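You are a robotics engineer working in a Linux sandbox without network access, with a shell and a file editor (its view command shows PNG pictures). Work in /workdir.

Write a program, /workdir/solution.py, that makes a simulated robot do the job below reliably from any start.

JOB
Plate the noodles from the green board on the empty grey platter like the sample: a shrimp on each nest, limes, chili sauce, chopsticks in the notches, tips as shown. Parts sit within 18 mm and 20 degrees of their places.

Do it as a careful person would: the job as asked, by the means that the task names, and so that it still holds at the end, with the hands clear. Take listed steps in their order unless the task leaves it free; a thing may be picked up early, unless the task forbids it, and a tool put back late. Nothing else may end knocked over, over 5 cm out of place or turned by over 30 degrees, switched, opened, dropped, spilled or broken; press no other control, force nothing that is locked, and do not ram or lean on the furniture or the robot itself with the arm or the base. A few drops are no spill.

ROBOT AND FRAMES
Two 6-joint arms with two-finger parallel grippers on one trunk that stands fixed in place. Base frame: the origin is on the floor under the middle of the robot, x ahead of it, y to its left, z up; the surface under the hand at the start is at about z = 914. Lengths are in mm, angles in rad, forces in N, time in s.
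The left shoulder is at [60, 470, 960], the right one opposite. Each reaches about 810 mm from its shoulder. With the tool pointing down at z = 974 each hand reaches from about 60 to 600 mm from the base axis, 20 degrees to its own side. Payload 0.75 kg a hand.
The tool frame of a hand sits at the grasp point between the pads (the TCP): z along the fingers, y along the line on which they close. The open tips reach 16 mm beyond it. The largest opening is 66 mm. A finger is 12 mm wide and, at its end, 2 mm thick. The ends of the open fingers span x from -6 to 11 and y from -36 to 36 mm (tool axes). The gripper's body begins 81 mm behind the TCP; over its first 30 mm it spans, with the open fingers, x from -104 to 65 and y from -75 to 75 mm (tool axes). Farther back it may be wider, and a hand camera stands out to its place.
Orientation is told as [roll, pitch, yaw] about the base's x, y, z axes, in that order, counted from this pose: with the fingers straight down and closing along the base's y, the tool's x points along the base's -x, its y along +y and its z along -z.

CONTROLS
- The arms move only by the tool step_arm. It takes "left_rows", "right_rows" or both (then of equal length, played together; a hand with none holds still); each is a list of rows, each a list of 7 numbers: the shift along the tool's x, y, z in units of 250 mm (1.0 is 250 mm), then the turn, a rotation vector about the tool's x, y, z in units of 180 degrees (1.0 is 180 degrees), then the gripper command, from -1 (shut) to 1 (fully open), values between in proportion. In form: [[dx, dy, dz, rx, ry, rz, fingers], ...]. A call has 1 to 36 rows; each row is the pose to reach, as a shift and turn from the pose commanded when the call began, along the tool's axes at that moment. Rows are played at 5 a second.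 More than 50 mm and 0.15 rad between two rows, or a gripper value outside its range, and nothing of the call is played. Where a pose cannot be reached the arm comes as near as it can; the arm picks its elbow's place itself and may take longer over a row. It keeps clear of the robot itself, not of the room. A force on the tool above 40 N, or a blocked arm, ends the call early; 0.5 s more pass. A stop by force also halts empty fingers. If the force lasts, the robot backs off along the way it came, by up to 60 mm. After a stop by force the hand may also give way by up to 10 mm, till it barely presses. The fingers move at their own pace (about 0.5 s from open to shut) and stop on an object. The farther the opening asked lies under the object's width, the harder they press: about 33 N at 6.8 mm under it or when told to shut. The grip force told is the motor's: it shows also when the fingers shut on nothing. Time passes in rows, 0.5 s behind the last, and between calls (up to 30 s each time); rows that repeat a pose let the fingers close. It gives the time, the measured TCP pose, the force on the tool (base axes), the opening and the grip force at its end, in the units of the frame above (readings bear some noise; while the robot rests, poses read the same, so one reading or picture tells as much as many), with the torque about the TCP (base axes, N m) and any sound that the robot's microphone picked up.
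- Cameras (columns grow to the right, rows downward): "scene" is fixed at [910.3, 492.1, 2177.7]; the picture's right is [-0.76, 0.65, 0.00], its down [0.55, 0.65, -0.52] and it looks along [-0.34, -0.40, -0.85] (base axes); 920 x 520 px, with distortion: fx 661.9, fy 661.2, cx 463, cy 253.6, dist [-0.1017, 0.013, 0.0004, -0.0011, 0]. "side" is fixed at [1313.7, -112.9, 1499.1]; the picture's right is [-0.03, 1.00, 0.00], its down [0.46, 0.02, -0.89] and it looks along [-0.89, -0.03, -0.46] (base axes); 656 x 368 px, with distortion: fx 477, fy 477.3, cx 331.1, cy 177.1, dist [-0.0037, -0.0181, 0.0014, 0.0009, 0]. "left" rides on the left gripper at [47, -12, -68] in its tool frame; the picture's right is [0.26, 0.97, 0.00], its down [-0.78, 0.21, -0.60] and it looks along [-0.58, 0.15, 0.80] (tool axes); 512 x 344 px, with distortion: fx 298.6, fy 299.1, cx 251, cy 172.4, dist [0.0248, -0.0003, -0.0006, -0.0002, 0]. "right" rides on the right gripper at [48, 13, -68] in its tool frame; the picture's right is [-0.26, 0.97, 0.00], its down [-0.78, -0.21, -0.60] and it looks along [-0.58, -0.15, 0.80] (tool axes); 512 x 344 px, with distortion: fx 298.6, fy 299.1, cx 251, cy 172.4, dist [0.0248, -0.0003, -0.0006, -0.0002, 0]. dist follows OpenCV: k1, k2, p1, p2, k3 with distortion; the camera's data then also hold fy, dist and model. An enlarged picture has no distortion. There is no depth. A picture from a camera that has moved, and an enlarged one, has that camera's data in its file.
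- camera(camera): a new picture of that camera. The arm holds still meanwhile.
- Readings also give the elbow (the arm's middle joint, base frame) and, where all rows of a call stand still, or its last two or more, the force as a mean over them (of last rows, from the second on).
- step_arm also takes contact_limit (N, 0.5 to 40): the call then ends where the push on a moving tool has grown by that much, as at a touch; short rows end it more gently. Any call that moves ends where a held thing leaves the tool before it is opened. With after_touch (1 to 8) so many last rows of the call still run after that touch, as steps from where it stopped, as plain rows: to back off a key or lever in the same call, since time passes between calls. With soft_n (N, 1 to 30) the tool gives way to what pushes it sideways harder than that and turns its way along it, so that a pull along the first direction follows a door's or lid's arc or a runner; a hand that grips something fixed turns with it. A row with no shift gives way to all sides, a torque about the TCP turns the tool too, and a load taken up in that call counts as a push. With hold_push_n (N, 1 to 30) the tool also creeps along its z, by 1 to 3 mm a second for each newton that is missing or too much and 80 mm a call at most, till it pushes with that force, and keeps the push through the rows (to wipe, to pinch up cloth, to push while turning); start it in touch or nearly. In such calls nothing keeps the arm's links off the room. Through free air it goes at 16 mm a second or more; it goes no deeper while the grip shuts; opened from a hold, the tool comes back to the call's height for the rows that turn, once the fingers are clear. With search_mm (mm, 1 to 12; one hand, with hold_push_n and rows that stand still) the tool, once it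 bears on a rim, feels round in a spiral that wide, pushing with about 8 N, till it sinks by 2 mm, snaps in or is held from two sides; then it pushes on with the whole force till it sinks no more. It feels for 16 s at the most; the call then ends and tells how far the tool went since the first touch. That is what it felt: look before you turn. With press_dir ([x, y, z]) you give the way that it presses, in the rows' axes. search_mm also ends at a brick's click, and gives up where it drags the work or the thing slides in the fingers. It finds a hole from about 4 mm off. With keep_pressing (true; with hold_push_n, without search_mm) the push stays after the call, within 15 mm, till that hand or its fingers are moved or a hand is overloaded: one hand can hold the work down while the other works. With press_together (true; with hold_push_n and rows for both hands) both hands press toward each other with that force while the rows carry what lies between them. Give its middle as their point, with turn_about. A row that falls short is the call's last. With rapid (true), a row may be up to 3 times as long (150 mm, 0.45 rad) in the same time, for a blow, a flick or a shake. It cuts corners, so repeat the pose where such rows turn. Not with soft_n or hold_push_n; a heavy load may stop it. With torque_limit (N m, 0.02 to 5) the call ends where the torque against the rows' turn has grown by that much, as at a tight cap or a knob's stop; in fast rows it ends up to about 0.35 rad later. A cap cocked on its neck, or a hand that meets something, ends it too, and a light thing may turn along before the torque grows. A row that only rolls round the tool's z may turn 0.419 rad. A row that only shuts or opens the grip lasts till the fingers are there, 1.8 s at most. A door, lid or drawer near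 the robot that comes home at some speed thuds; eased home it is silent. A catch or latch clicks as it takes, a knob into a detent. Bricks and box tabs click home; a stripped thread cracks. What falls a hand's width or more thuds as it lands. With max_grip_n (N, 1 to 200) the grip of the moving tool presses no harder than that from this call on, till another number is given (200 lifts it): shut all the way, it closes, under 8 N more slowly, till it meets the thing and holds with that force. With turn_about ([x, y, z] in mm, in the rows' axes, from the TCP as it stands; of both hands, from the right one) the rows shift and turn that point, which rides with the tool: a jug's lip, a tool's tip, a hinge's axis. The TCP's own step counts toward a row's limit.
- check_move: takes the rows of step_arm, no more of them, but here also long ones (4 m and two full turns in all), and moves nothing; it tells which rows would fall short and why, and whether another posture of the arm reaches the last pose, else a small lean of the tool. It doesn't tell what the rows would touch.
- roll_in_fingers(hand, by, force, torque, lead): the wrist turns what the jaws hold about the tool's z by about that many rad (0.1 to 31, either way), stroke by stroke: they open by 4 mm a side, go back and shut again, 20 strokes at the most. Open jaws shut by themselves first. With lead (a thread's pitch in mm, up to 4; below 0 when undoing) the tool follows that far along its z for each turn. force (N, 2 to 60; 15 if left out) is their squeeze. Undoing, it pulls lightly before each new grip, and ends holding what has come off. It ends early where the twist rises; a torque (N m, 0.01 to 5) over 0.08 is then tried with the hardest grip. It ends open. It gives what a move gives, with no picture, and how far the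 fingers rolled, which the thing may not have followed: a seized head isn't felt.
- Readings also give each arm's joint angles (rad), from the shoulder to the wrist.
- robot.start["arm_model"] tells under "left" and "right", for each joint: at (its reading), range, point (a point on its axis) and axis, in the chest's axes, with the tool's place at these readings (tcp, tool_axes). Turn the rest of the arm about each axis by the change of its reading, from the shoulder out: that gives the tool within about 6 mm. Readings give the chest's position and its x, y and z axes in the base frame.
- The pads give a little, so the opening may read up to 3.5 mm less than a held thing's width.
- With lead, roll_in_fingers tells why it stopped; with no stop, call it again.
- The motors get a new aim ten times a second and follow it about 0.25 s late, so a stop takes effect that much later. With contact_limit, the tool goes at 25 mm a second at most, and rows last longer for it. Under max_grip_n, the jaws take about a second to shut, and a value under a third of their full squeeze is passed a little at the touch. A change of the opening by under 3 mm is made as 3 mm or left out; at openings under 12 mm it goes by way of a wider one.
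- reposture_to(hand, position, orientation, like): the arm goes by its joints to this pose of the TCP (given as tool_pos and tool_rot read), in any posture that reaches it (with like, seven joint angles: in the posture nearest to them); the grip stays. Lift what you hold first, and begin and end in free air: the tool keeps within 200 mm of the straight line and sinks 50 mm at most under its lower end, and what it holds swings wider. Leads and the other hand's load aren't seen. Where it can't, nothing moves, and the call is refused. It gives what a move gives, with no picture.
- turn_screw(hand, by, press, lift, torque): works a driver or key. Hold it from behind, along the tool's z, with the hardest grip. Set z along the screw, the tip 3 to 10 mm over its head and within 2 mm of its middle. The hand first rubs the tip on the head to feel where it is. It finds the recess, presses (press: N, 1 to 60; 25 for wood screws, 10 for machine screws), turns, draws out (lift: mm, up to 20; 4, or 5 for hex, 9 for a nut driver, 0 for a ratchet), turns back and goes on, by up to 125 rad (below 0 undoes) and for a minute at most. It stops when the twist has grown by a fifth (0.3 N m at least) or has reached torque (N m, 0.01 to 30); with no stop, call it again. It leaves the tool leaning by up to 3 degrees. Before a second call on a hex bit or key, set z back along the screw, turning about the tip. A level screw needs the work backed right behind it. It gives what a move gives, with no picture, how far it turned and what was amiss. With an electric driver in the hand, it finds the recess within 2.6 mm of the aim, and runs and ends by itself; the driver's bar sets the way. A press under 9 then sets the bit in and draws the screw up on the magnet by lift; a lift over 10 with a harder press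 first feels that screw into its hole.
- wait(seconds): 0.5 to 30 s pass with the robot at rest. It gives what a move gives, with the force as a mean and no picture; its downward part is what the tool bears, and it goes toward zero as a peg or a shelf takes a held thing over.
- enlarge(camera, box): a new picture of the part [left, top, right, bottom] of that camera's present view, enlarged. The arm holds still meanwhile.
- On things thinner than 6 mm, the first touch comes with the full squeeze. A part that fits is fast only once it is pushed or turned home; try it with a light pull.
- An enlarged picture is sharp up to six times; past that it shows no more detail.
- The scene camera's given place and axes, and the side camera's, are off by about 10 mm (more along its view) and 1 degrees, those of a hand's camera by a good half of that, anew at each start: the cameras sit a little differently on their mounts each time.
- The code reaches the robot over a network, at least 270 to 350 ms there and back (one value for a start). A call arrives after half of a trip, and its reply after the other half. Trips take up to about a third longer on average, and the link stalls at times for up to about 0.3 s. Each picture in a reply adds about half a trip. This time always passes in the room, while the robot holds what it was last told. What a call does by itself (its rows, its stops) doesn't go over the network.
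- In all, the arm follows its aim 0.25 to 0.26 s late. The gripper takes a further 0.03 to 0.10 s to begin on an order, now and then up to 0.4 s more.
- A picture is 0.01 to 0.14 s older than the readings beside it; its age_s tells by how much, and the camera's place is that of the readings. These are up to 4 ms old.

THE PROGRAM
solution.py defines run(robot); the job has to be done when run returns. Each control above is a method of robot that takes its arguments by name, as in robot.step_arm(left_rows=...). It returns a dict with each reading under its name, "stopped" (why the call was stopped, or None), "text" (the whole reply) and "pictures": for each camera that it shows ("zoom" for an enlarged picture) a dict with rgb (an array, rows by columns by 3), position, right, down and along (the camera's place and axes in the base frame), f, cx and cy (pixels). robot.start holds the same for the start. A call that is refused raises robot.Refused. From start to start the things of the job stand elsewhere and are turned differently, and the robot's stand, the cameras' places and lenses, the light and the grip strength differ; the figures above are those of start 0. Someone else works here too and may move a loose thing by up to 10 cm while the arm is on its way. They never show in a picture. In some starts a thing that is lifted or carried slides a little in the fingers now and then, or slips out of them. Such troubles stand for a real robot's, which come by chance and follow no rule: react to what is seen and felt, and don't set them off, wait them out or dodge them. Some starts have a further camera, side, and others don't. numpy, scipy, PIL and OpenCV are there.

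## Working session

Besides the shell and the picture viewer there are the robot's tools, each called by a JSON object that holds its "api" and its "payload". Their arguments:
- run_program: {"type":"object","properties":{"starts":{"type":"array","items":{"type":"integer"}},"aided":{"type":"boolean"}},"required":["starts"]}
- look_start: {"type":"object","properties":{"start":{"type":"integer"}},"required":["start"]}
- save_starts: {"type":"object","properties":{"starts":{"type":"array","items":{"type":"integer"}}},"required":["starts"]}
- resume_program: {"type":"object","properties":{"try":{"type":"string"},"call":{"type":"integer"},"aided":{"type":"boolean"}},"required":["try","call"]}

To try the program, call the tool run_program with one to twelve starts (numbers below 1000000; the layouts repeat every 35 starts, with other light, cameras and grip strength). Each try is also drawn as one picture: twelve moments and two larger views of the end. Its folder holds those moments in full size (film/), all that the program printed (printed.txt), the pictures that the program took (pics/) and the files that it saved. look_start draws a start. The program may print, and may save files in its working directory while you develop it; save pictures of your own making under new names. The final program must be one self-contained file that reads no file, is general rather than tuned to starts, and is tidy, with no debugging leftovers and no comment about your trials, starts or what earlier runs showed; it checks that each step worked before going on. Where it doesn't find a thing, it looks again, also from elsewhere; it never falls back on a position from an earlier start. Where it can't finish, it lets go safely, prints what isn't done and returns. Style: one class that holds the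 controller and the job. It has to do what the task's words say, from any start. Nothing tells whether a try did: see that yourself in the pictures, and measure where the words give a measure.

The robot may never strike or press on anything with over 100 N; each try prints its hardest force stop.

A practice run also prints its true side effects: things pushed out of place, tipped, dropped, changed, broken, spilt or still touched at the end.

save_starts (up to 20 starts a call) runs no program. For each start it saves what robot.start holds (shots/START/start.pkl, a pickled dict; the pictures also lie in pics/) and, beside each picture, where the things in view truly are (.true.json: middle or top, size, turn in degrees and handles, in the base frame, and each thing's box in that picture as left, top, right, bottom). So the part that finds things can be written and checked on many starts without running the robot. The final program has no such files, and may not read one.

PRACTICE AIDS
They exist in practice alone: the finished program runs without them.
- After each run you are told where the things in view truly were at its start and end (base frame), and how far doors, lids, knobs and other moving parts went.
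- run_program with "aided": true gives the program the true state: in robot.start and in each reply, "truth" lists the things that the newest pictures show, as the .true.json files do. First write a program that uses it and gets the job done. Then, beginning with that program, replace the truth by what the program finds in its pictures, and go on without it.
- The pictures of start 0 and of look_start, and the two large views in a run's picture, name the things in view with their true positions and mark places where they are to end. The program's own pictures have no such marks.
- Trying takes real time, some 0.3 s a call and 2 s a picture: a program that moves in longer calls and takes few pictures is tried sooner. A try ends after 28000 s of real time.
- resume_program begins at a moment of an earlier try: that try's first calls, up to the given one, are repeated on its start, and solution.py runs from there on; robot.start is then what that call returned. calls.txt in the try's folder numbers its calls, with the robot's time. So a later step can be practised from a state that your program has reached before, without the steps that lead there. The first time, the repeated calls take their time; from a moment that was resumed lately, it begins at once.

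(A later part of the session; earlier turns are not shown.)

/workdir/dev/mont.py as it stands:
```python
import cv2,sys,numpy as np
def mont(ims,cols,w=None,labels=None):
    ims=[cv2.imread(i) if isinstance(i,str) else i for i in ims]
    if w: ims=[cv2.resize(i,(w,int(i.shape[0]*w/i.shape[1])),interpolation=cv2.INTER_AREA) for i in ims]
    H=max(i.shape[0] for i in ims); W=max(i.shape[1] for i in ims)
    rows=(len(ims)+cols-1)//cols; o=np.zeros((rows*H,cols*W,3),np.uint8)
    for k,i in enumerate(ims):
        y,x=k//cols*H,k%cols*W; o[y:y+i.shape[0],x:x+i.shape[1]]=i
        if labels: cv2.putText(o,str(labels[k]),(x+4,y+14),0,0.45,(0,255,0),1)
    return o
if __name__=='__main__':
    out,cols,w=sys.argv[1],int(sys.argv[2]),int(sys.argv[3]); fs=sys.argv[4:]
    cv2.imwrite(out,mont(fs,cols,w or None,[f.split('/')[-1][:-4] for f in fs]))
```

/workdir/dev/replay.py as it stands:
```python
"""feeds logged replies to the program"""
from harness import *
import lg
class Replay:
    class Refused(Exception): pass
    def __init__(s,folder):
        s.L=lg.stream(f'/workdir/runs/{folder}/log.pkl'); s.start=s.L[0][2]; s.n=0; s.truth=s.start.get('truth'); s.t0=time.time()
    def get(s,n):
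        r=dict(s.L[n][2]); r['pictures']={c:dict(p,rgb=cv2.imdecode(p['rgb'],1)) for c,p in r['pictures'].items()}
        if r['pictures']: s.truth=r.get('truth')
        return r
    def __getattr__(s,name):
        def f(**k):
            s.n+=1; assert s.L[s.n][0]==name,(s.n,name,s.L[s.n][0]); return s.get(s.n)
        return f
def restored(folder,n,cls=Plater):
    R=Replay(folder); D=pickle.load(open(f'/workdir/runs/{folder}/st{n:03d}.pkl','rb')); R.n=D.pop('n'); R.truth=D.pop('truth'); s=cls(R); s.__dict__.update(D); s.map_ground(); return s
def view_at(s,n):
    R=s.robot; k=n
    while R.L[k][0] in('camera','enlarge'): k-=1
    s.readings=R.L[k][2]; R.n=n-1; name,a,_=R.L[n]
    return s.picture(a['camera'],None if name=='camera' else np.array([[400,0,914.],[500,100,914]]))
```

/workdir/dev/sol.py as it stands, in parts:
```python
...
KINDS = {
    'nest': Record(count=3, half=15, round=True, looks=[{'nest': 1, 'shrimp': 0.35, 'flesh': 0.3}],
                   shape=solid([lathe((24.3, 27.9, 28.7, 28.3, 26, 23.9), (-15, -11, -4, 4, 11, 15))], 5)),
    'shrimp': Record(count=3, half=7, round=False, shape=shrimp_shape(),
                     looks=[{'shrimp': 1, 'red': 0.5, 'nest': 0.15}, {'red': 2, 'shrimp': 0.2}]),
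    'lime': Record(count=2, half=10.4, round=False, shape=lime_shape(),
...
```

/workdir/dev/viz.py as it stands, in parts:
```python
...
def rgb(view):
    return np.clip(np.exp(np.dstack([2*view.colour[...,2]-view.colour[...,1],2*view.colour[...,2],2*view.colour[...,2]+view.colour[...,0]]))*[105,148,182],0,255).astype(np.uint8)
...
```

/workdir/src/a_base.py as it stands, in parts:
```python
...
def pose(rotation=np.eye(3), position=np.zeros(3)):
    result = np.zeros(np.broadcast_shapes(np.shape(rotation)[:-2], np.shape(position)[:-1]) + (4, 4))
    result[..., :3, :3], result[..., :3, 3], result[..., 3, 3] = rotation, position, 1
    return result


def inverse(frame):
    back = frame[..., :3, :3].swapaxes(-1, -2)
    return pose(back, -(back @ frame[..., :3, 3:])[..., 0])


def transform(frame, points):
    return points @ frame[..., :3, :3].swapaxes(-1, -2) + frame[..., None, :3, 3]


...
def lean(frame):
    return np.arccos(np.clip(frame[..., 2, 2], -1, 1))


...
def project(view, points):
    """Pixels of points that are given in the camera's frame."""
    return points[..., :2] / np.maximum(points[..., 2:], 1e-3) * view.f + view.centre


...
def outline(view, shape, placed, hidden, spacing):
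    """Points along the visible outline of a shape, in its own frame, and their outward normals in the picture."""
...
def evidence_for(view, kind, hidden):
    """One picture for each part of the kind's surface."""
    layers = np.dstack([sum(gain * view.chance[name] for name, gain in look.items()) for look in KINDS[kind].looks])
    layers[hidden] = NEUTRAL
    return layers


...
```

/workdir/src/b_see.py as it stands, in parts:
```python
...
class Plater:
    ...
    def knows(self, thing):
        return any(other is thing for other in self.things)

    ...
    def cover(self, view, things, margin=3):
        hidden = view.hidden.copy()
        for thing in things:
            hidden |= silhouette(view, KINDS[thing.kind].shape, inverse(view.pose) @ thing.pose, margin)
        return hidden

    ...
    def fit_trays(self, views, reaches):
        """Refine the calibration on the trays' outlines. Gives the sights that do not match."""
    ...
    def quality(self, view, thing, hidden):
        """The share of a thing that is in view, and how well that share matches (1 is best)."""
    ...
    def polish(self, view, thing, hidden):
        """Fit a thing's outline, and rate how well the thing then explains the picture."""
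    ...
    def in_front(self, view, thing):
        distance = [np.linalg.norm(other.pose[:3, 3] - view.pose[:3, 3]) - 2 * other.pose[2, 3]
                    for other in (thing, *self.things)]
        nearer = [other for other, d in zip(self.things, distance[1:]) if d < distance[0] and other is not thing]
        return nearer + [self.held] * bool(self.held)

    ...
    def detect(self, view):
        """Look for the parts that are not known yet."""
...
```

```bash
cd /workdir/dev; cat viz.py | head -30; cat > sh.py <<'E'
# python sh.py kind run:n ... -> crops of from-scratch detection
from bm import *
from mont import mont
def prep(f,k):
    d=glob.glob(f'/workdir/runs/*{f}')[-1]; ns=sorted(int(x[-7:-4]) for x in glob.glob(d+'/st*.pkl')); R=Replay(os.path.basename(d)); cam=R.L[k][1]['camera']
    n=min(n for n in ns if n>=k) if cam=='scene' else max(n for n in ns if n<k)
    s=restored(os.path.basename(d),n,Dbg); v=view_at(s,k); s.fit_trays([v],(4,3,2,1.5)); s.tt={x['name']:np.array(x['centre'],float) for x in R.start['truth']+s.robot.truth}
    return s,v,s.robot.get(k)['pictures'].popitem()[1]['rgb']
if __name__=='__main__':
  kind=sys.argv[1]; ims=[]
  for a in sys.argv[2:]:
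    f,k=a.split(':'); s,v,rgb=prep(f,int(k)); old=[t for t in s.things if t.kind==kind]; s.things=[t for t in s.things if t.kind!=kind]; s.missing=lambda s=s:[kind]*(sum(t.kind==kind for t in s.things)<KINDS[kind].count)
    L=s.locate; F=[]
    def loc(*x,**y): t=L(*x,**y); F.append(t); return t
    s.locate=loc; s.detect(v); im=rgb[...,::-1].copy()
    for t in F:
        print(a,t.pose[:3,3],f'lean {np.degrees(lean(t.pose)):.0f} v{t.visible:.2f} m{t.match:.2f} e{t.edge:.2f} s{t.score:.2f}',s.knows(t),s.cmp(t))
        pl=inverse(v.pose)@t.pose
        for p in project(v,transform(pl,outline(v,KINDS[kind].shape,pl,v.hidden,3)[0])): cv2.circle(im,tuple(np.round(p).astype(int)),0,(255,0,255) if s.knows(t) else (255,255,0),1)
    for t in old:
        if s.quality(v,t,v.hidden)[0]>.9: t=s.polish(v,t,s.cover(v,s.in_front(v,t))); print('   old',t.pose[:3,3],f'v{t.visible:.2f} m{t.match:.2f} e{t.edge:.2f} s{t.score:.2f}',s.cmp(t))
    ev=(np.clip(evidence_for(v,kind,v.hidden)[...,0],0,1)*255).astype(np.uint8)
    ims+=[im[:380,100:800],cv2.cvtColor(ev,cv2.COLOR_GRAY2BGR)[:380,100:800]] if os.environ.get('EV') else [im]
  cv2.imwrite('/tmp/m.png',mont(ims,2))
E
EV=1 python sh.py stick 214:394 213:464 210:409 213:556
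```

```text
from sol import *
def rgb(view):
    return np.clip(np.exp(np.dstack([2*view.colour[...,2]-view.colour[...,1],2*view.colour[...,2],2*view.colour[...,2]+view.colour[...,0]]))*[105,148,182],0,255).astype(np.uint8)
def draw(P,view,extra=(),trays=True):
    im=rgb(view)
    for sh,T in [(KINDS[t.kind].shape,t.pose) for t in P.things+[P.held]*bool(P.held)+list(extra)]+[(TRAYS[n],P.tray(n)) for n in TRAYS if trays]:
        pl=inverse(view.pose)@T; X,n=outline(view,sh,pl,view.hidden,3)
        for u in project(view,transform(pl,X)): cv2.circle(im,tuple(np.round(u*8).astype(int)),5,(255,0,255),-1,cv2.LINE_AA,3)
    return im
214:394 [345.7   6.1 918.1] lean 0 v0.64 m0.76 e0.65 s0.32 False err [-30.3  38.3   0.1] yaw -179 tilt 0/0
214:394 [344.6   7.5 918.1] lean 0 v0.63 m0.77 e0.64 s0.32 False err [-31.4  39.6   0.1] yaw -179 tilt 0/0
214:394 [350.9  11.7 925. ] lean 4 v0.61 m0.76 e0.64 s0.31 False err [-25.1  43.8   7. ] yaw 177 tilt 4/0
214:394 [386.7 -36.4 918.1] lean 0 v0.82 m0.40 e0.29 s-0.17 False err [10.8 -4.1  0.1] yaw 4 tilt 0/0
213:464 [ 301.7 -176.7  918.1] lean 0 v1.00 m0.64 e0.50 s0.24 False err [  0.3 -50.4   0.1] yaw 180 tilt 0/0
213:464 [ 301.5 -179.9  918.1] lean 0 v1.00 m0.65 e0.48 s0.23 False err [  0.1 -53.7   0.1] yaw 179 tilt 0/0
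213:464 [ 302.3 -134.1  918.1] lean 0 v1.00 m0.56 e0.39 s0.05 False err [ 1.2 -7.8  0.1] yaw 0 tilt 0/0
213:464 [ 307.6 -146.3  926. ] lean 7 v0.99 m0.53 e0.56 s0.12 False err [  6.5 -20.    8. ] yaw 174 tilt 7/0
   old [ 300.4 -126.   918.1] v1.00 m0.62 e0.23 s-0.05 err [-0.6  0.2  0.1] yaw 1 tilt 0/0
210:409 [302.1 -52.2 918.1] lean 0 v0.82 m0.78 e0.58 s0.37 True err [  1.6 -52.1   0.1] yaw 179 tilt 0/0
210:409 [ 605.6 -186.8  936. ] lean 0 v1.00 m0.70 e0.53 s0.33 True err [4.8 3.8 5. ] yaw 0 tilt 0/0
   old [ 600.2 -194.3  932. ] v0.00 m-0.67 e0.00 s-0.00 err [-0.7 -3.7  1. ] yaw 0 tilt 0/0
213:556 [ 439.6 -189.7  935.1] lean 2 v1.00 m0.84 e0.66 s0.59 True err [3.1 5.7 4.1] yaw 3 tilt 2/0
213:556 [ 440.3 -188.5  936. ] lean 0 v0.03 m0.72 e0.64 s0.01 False err [3.8 6.9 5. ] yaw 0 tilt 0/0
213:556 [ 435.6 -160.8  937.7] lean 5 v1.00 m0.71 e0.42 s0.17 True err [3.2 8.7 6.7] yaw -6 tilt 5/0
   old [ 438.2 -194.5  932.7] v0.01 m0.54 e0.46 s0.00 err [1.6 0.9 1.7] yaw 0 tilt 0/0
   old [ 431.  -170.1  933.3] v0.01 m-0.56 e0.01 s-0.01 err [-1.4 -0.6  2.3] yaw -1 tilt 0/0
```

View /tmp/m.png

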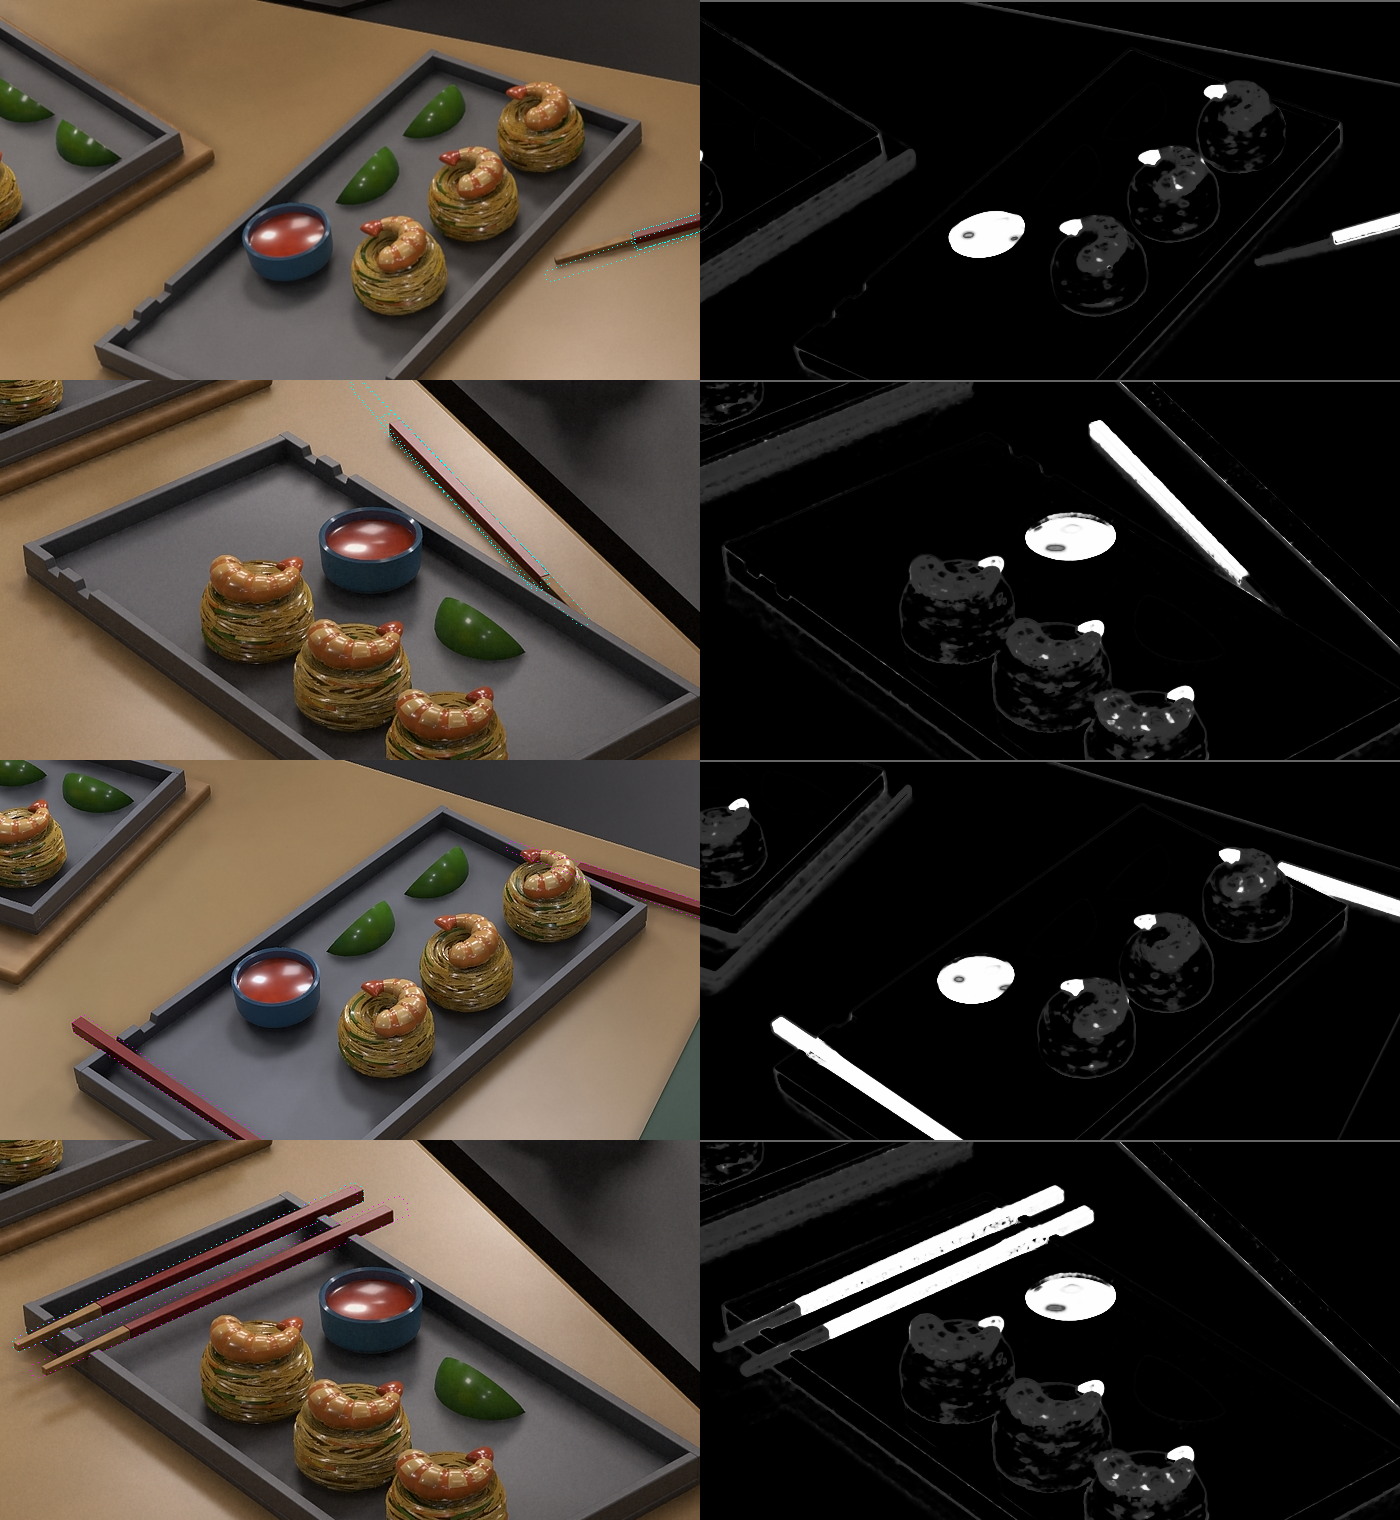

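```bash
cd /workdir/dev; cat > q.py <<'E'
from sh import *
ims=[]
for f,k,box in(('213',464,(470,20,720,270)),('214',394,(640,120,920,300)),('213',556,(100,30,520,250)),('213',40,(300,20,750,200))):
    s,v,rgb=prep(f,k); im=cv2.resize(rgb[...,::-1],None,fx=3,fy=3,interpolation=cv2.INTER_CUBIC)
    for t in s.things:
        if t.kind=='stick':
            pl=inverse(v.pose)@t.pose
            for p in project(v,transform(pl,outline(v,KINDS['stick'].shape,pl,v.hidden,3)[0])): cv2.circle(im,tuple(np.round(3*p+1).astype(int)),1,(255,255,0),-1)
            print(f,k,s.cmp(t),s.quality(v,t,v.hidden))
    ims.append(im[3*box[1]:3*box[3],3*box[0]:3*box[2]])
print([(x['size'],x['centre']) for x in s.robot.truth if 'chop' in x['name']])
cv2.imwrite('/tmp/m.png',mont(ims,2,900))
E
python q.py
```

```text
213 464 err [ 0.7 -3.1 -0. ] yaw -0 tilt 0/0 (np.float64(2.2872222470206276e-09), np.float64(1.6666666666666667))
213 464 err [-0.6  0.2  0.1] yaw 1 tilt 0/0 (np.float64(1.0000000039435026), np.float64(0.619048326110258))
214 394 err [-0.9  1.  -0.1] yaw 1 tilt 0/0 (np.float64(9.545835933064426e-10), np.float64(1.6666666666666667))
214 394 err [-1.   1.6  0.1] yaw 0 tilt 0/0 (np.float64(0.7673147496862355), np.float64(0.7617056043955535))
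213 556 err [ 0.1 -0.7  1.3] yaw -0 tilt 0/0 (np.float64(1.0000000096196258), np.float64(0.6936567396755603))
213 556 err [-1.4 -0.6  2.3] yaw -1 tilt 0/0 (np.float64(1.0000000007450573), np.float64(0.47447134758319975))
213 40 err [ 0.7 -2.9 -0. ] yaw 1 tilt 0/0 (np.float64(0.1763119608966747), np.float64(0.41513107705240376))
213 40 err [ 1.  -5.8 -0. ] yaw 1 tilt 0/0 (np.float64(0.2724277928876471), np.float64(0.46621939342443186))
[([8.0, 220.0, 8.0], [385.0, 348.0, 942.0]), ([8.0, 220.0, 8.0], [349.0, 347.0, 942.0])]
```

View /tmp/m.png

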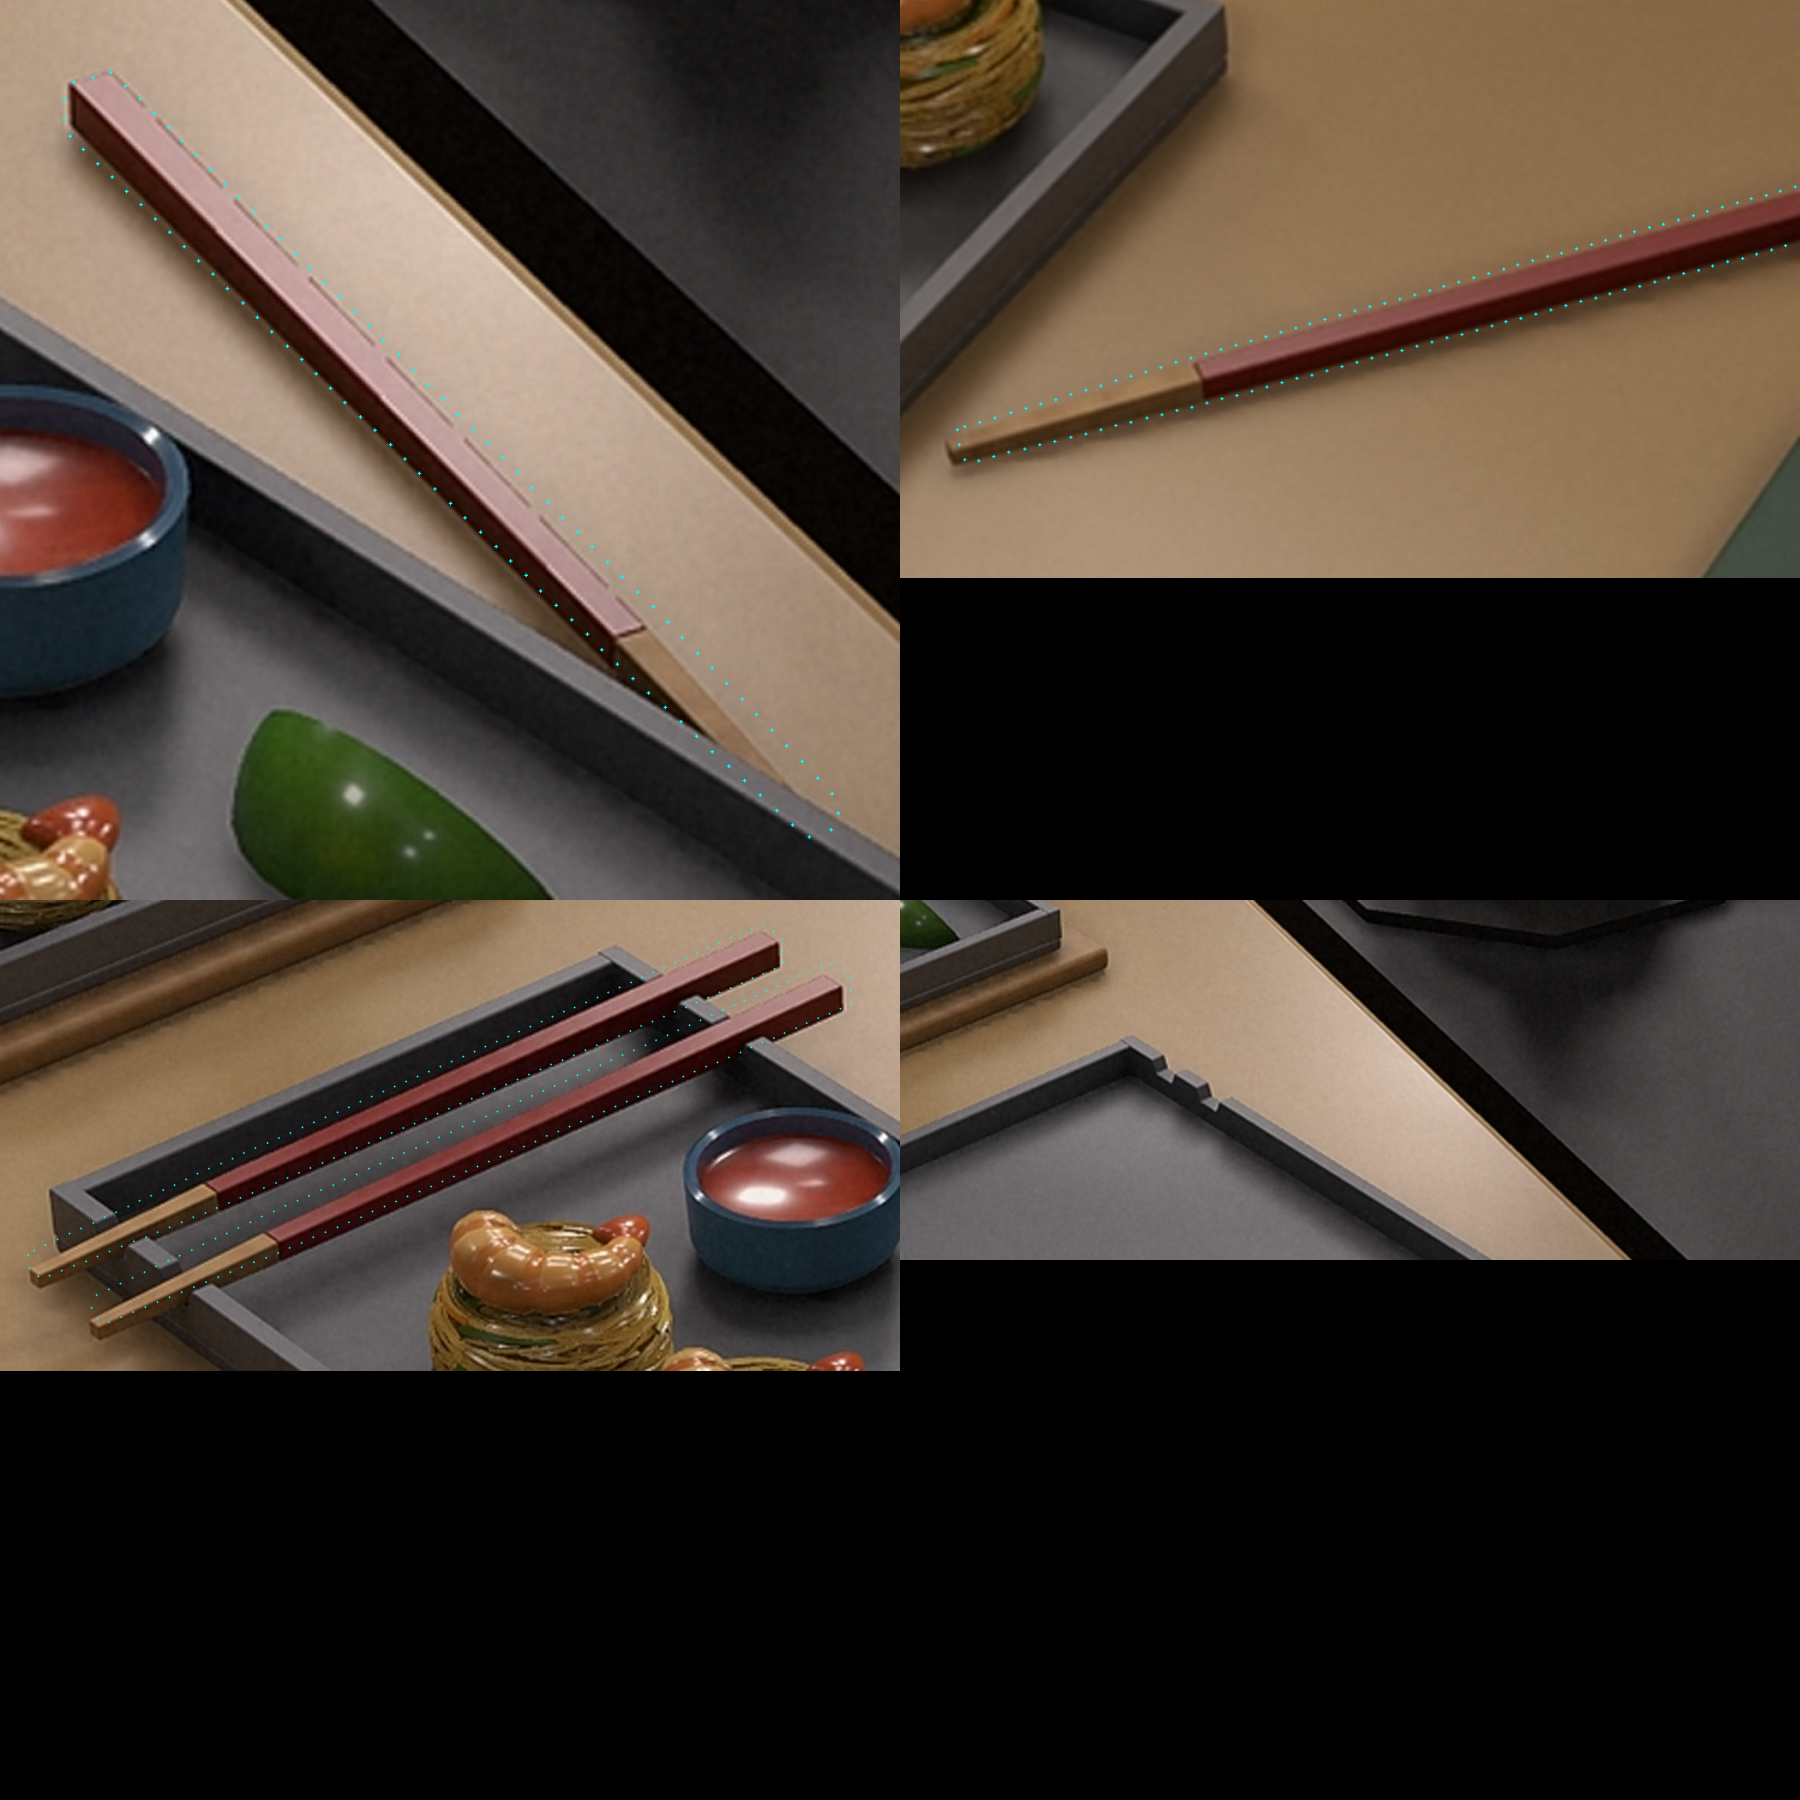

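```bash
cd /workdir; ls; wc -l src/*.py src_v2/*.py dev/*.py
```

```text
dev
pics
runs
shots
solution.py
src
src_v1
src_v2
start0
   503 src/a_base.py
    91 src/a_grip.py
   381 src/b_see.py
   190 src/c_plan.py
   144 src/d_move.py
   224 src/e_job.py
   493 src_v2/a_base.py
    91 src_v2/a_grip.py
   375 src_v2/b_see.py
   190 src_v2/c_plan.py
   144 src_v2/d_move.py
   224 src_v2/e_job.py
    84 dev/b1.py
    40 dev/b2.py
    51 dev/bm.py
    46 dev/c1.py
    31 dev/c2.py
    28 dev/c3.py
    34 dev/c4.py
    12 dev/data.py
     8 dev/e.py
     3 dev/ed.py
    72 dev/f1.py
    11 dev/f2.py
     8 dev/feat.py
     8 dev/ff.py
    80 dev/harness.py
    25 dev/j1.py
    18 dev/j2.py
    25 dev/j3.py
    38 dev/j4.py
    47 dev/j5.py
    38 dev/k1.py
    11 dev/k2.py
    40 dev/kin.py
    11 dev/lg.py
    13 dev/lm.py
    17 dev/m1.py
    13 dev/m2.py
    21 dev/m3.py
    35 dev/m4.py
    23 dev/m5.py
    29 dev/m6.py
    14 dev/m7.py
    39 dev/m8.py
    28 dev/m9.py
    13 dev/mont.py
    12 dev/q.py
    38 dev/rec.py
    22 dev/replay.py
    11 dev/s1.py
    14 dev/s2.py
    12 dev/s3.py
    17 dev/s4.py
    19 dev/s5.py
    32 dev/s6.py
     1 dev/s7.py
    24 dev/sh.py
    27 dev/shapes0.py
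  1533 dev/sol.py
    17 dev/sum.py
    42 dev/t1.py
    31 dev/t2.py
     6 dev/t3.py
   125 dev/v0.py
     9 dev/viz.py
     6 dev/x0.py
    37 dev/x1.py
    18 dev/x2.py
    13 dev/x3.py
    57 dev/x4.py
    63 dev/x5.py
     9 dev/y1.py
    19 dev/y2.py
    15 dev/y3.py
     5 dev/y4.py
    14 dev/z1.py
    10 dev/z10.py
     6 dev/z11.py
    30 dev/z12.py
     8 dev/z13.py
     7 dev/z14.py
    10 dev/z15.py
    12 dev/z16.py
    15 dev/z17.py
    15 dev/z18.py
    16 dev/z19.py
     8 dev/z2.py
     7 dev/z20.py
    19 dev/z3.py
     6 dev/z4.py
    13 dev/z5.py
     8 dev/z6.py
     6 dev/z7.py
    15 dev/z8.py
    16 dev/z9.py
  6539 total
```

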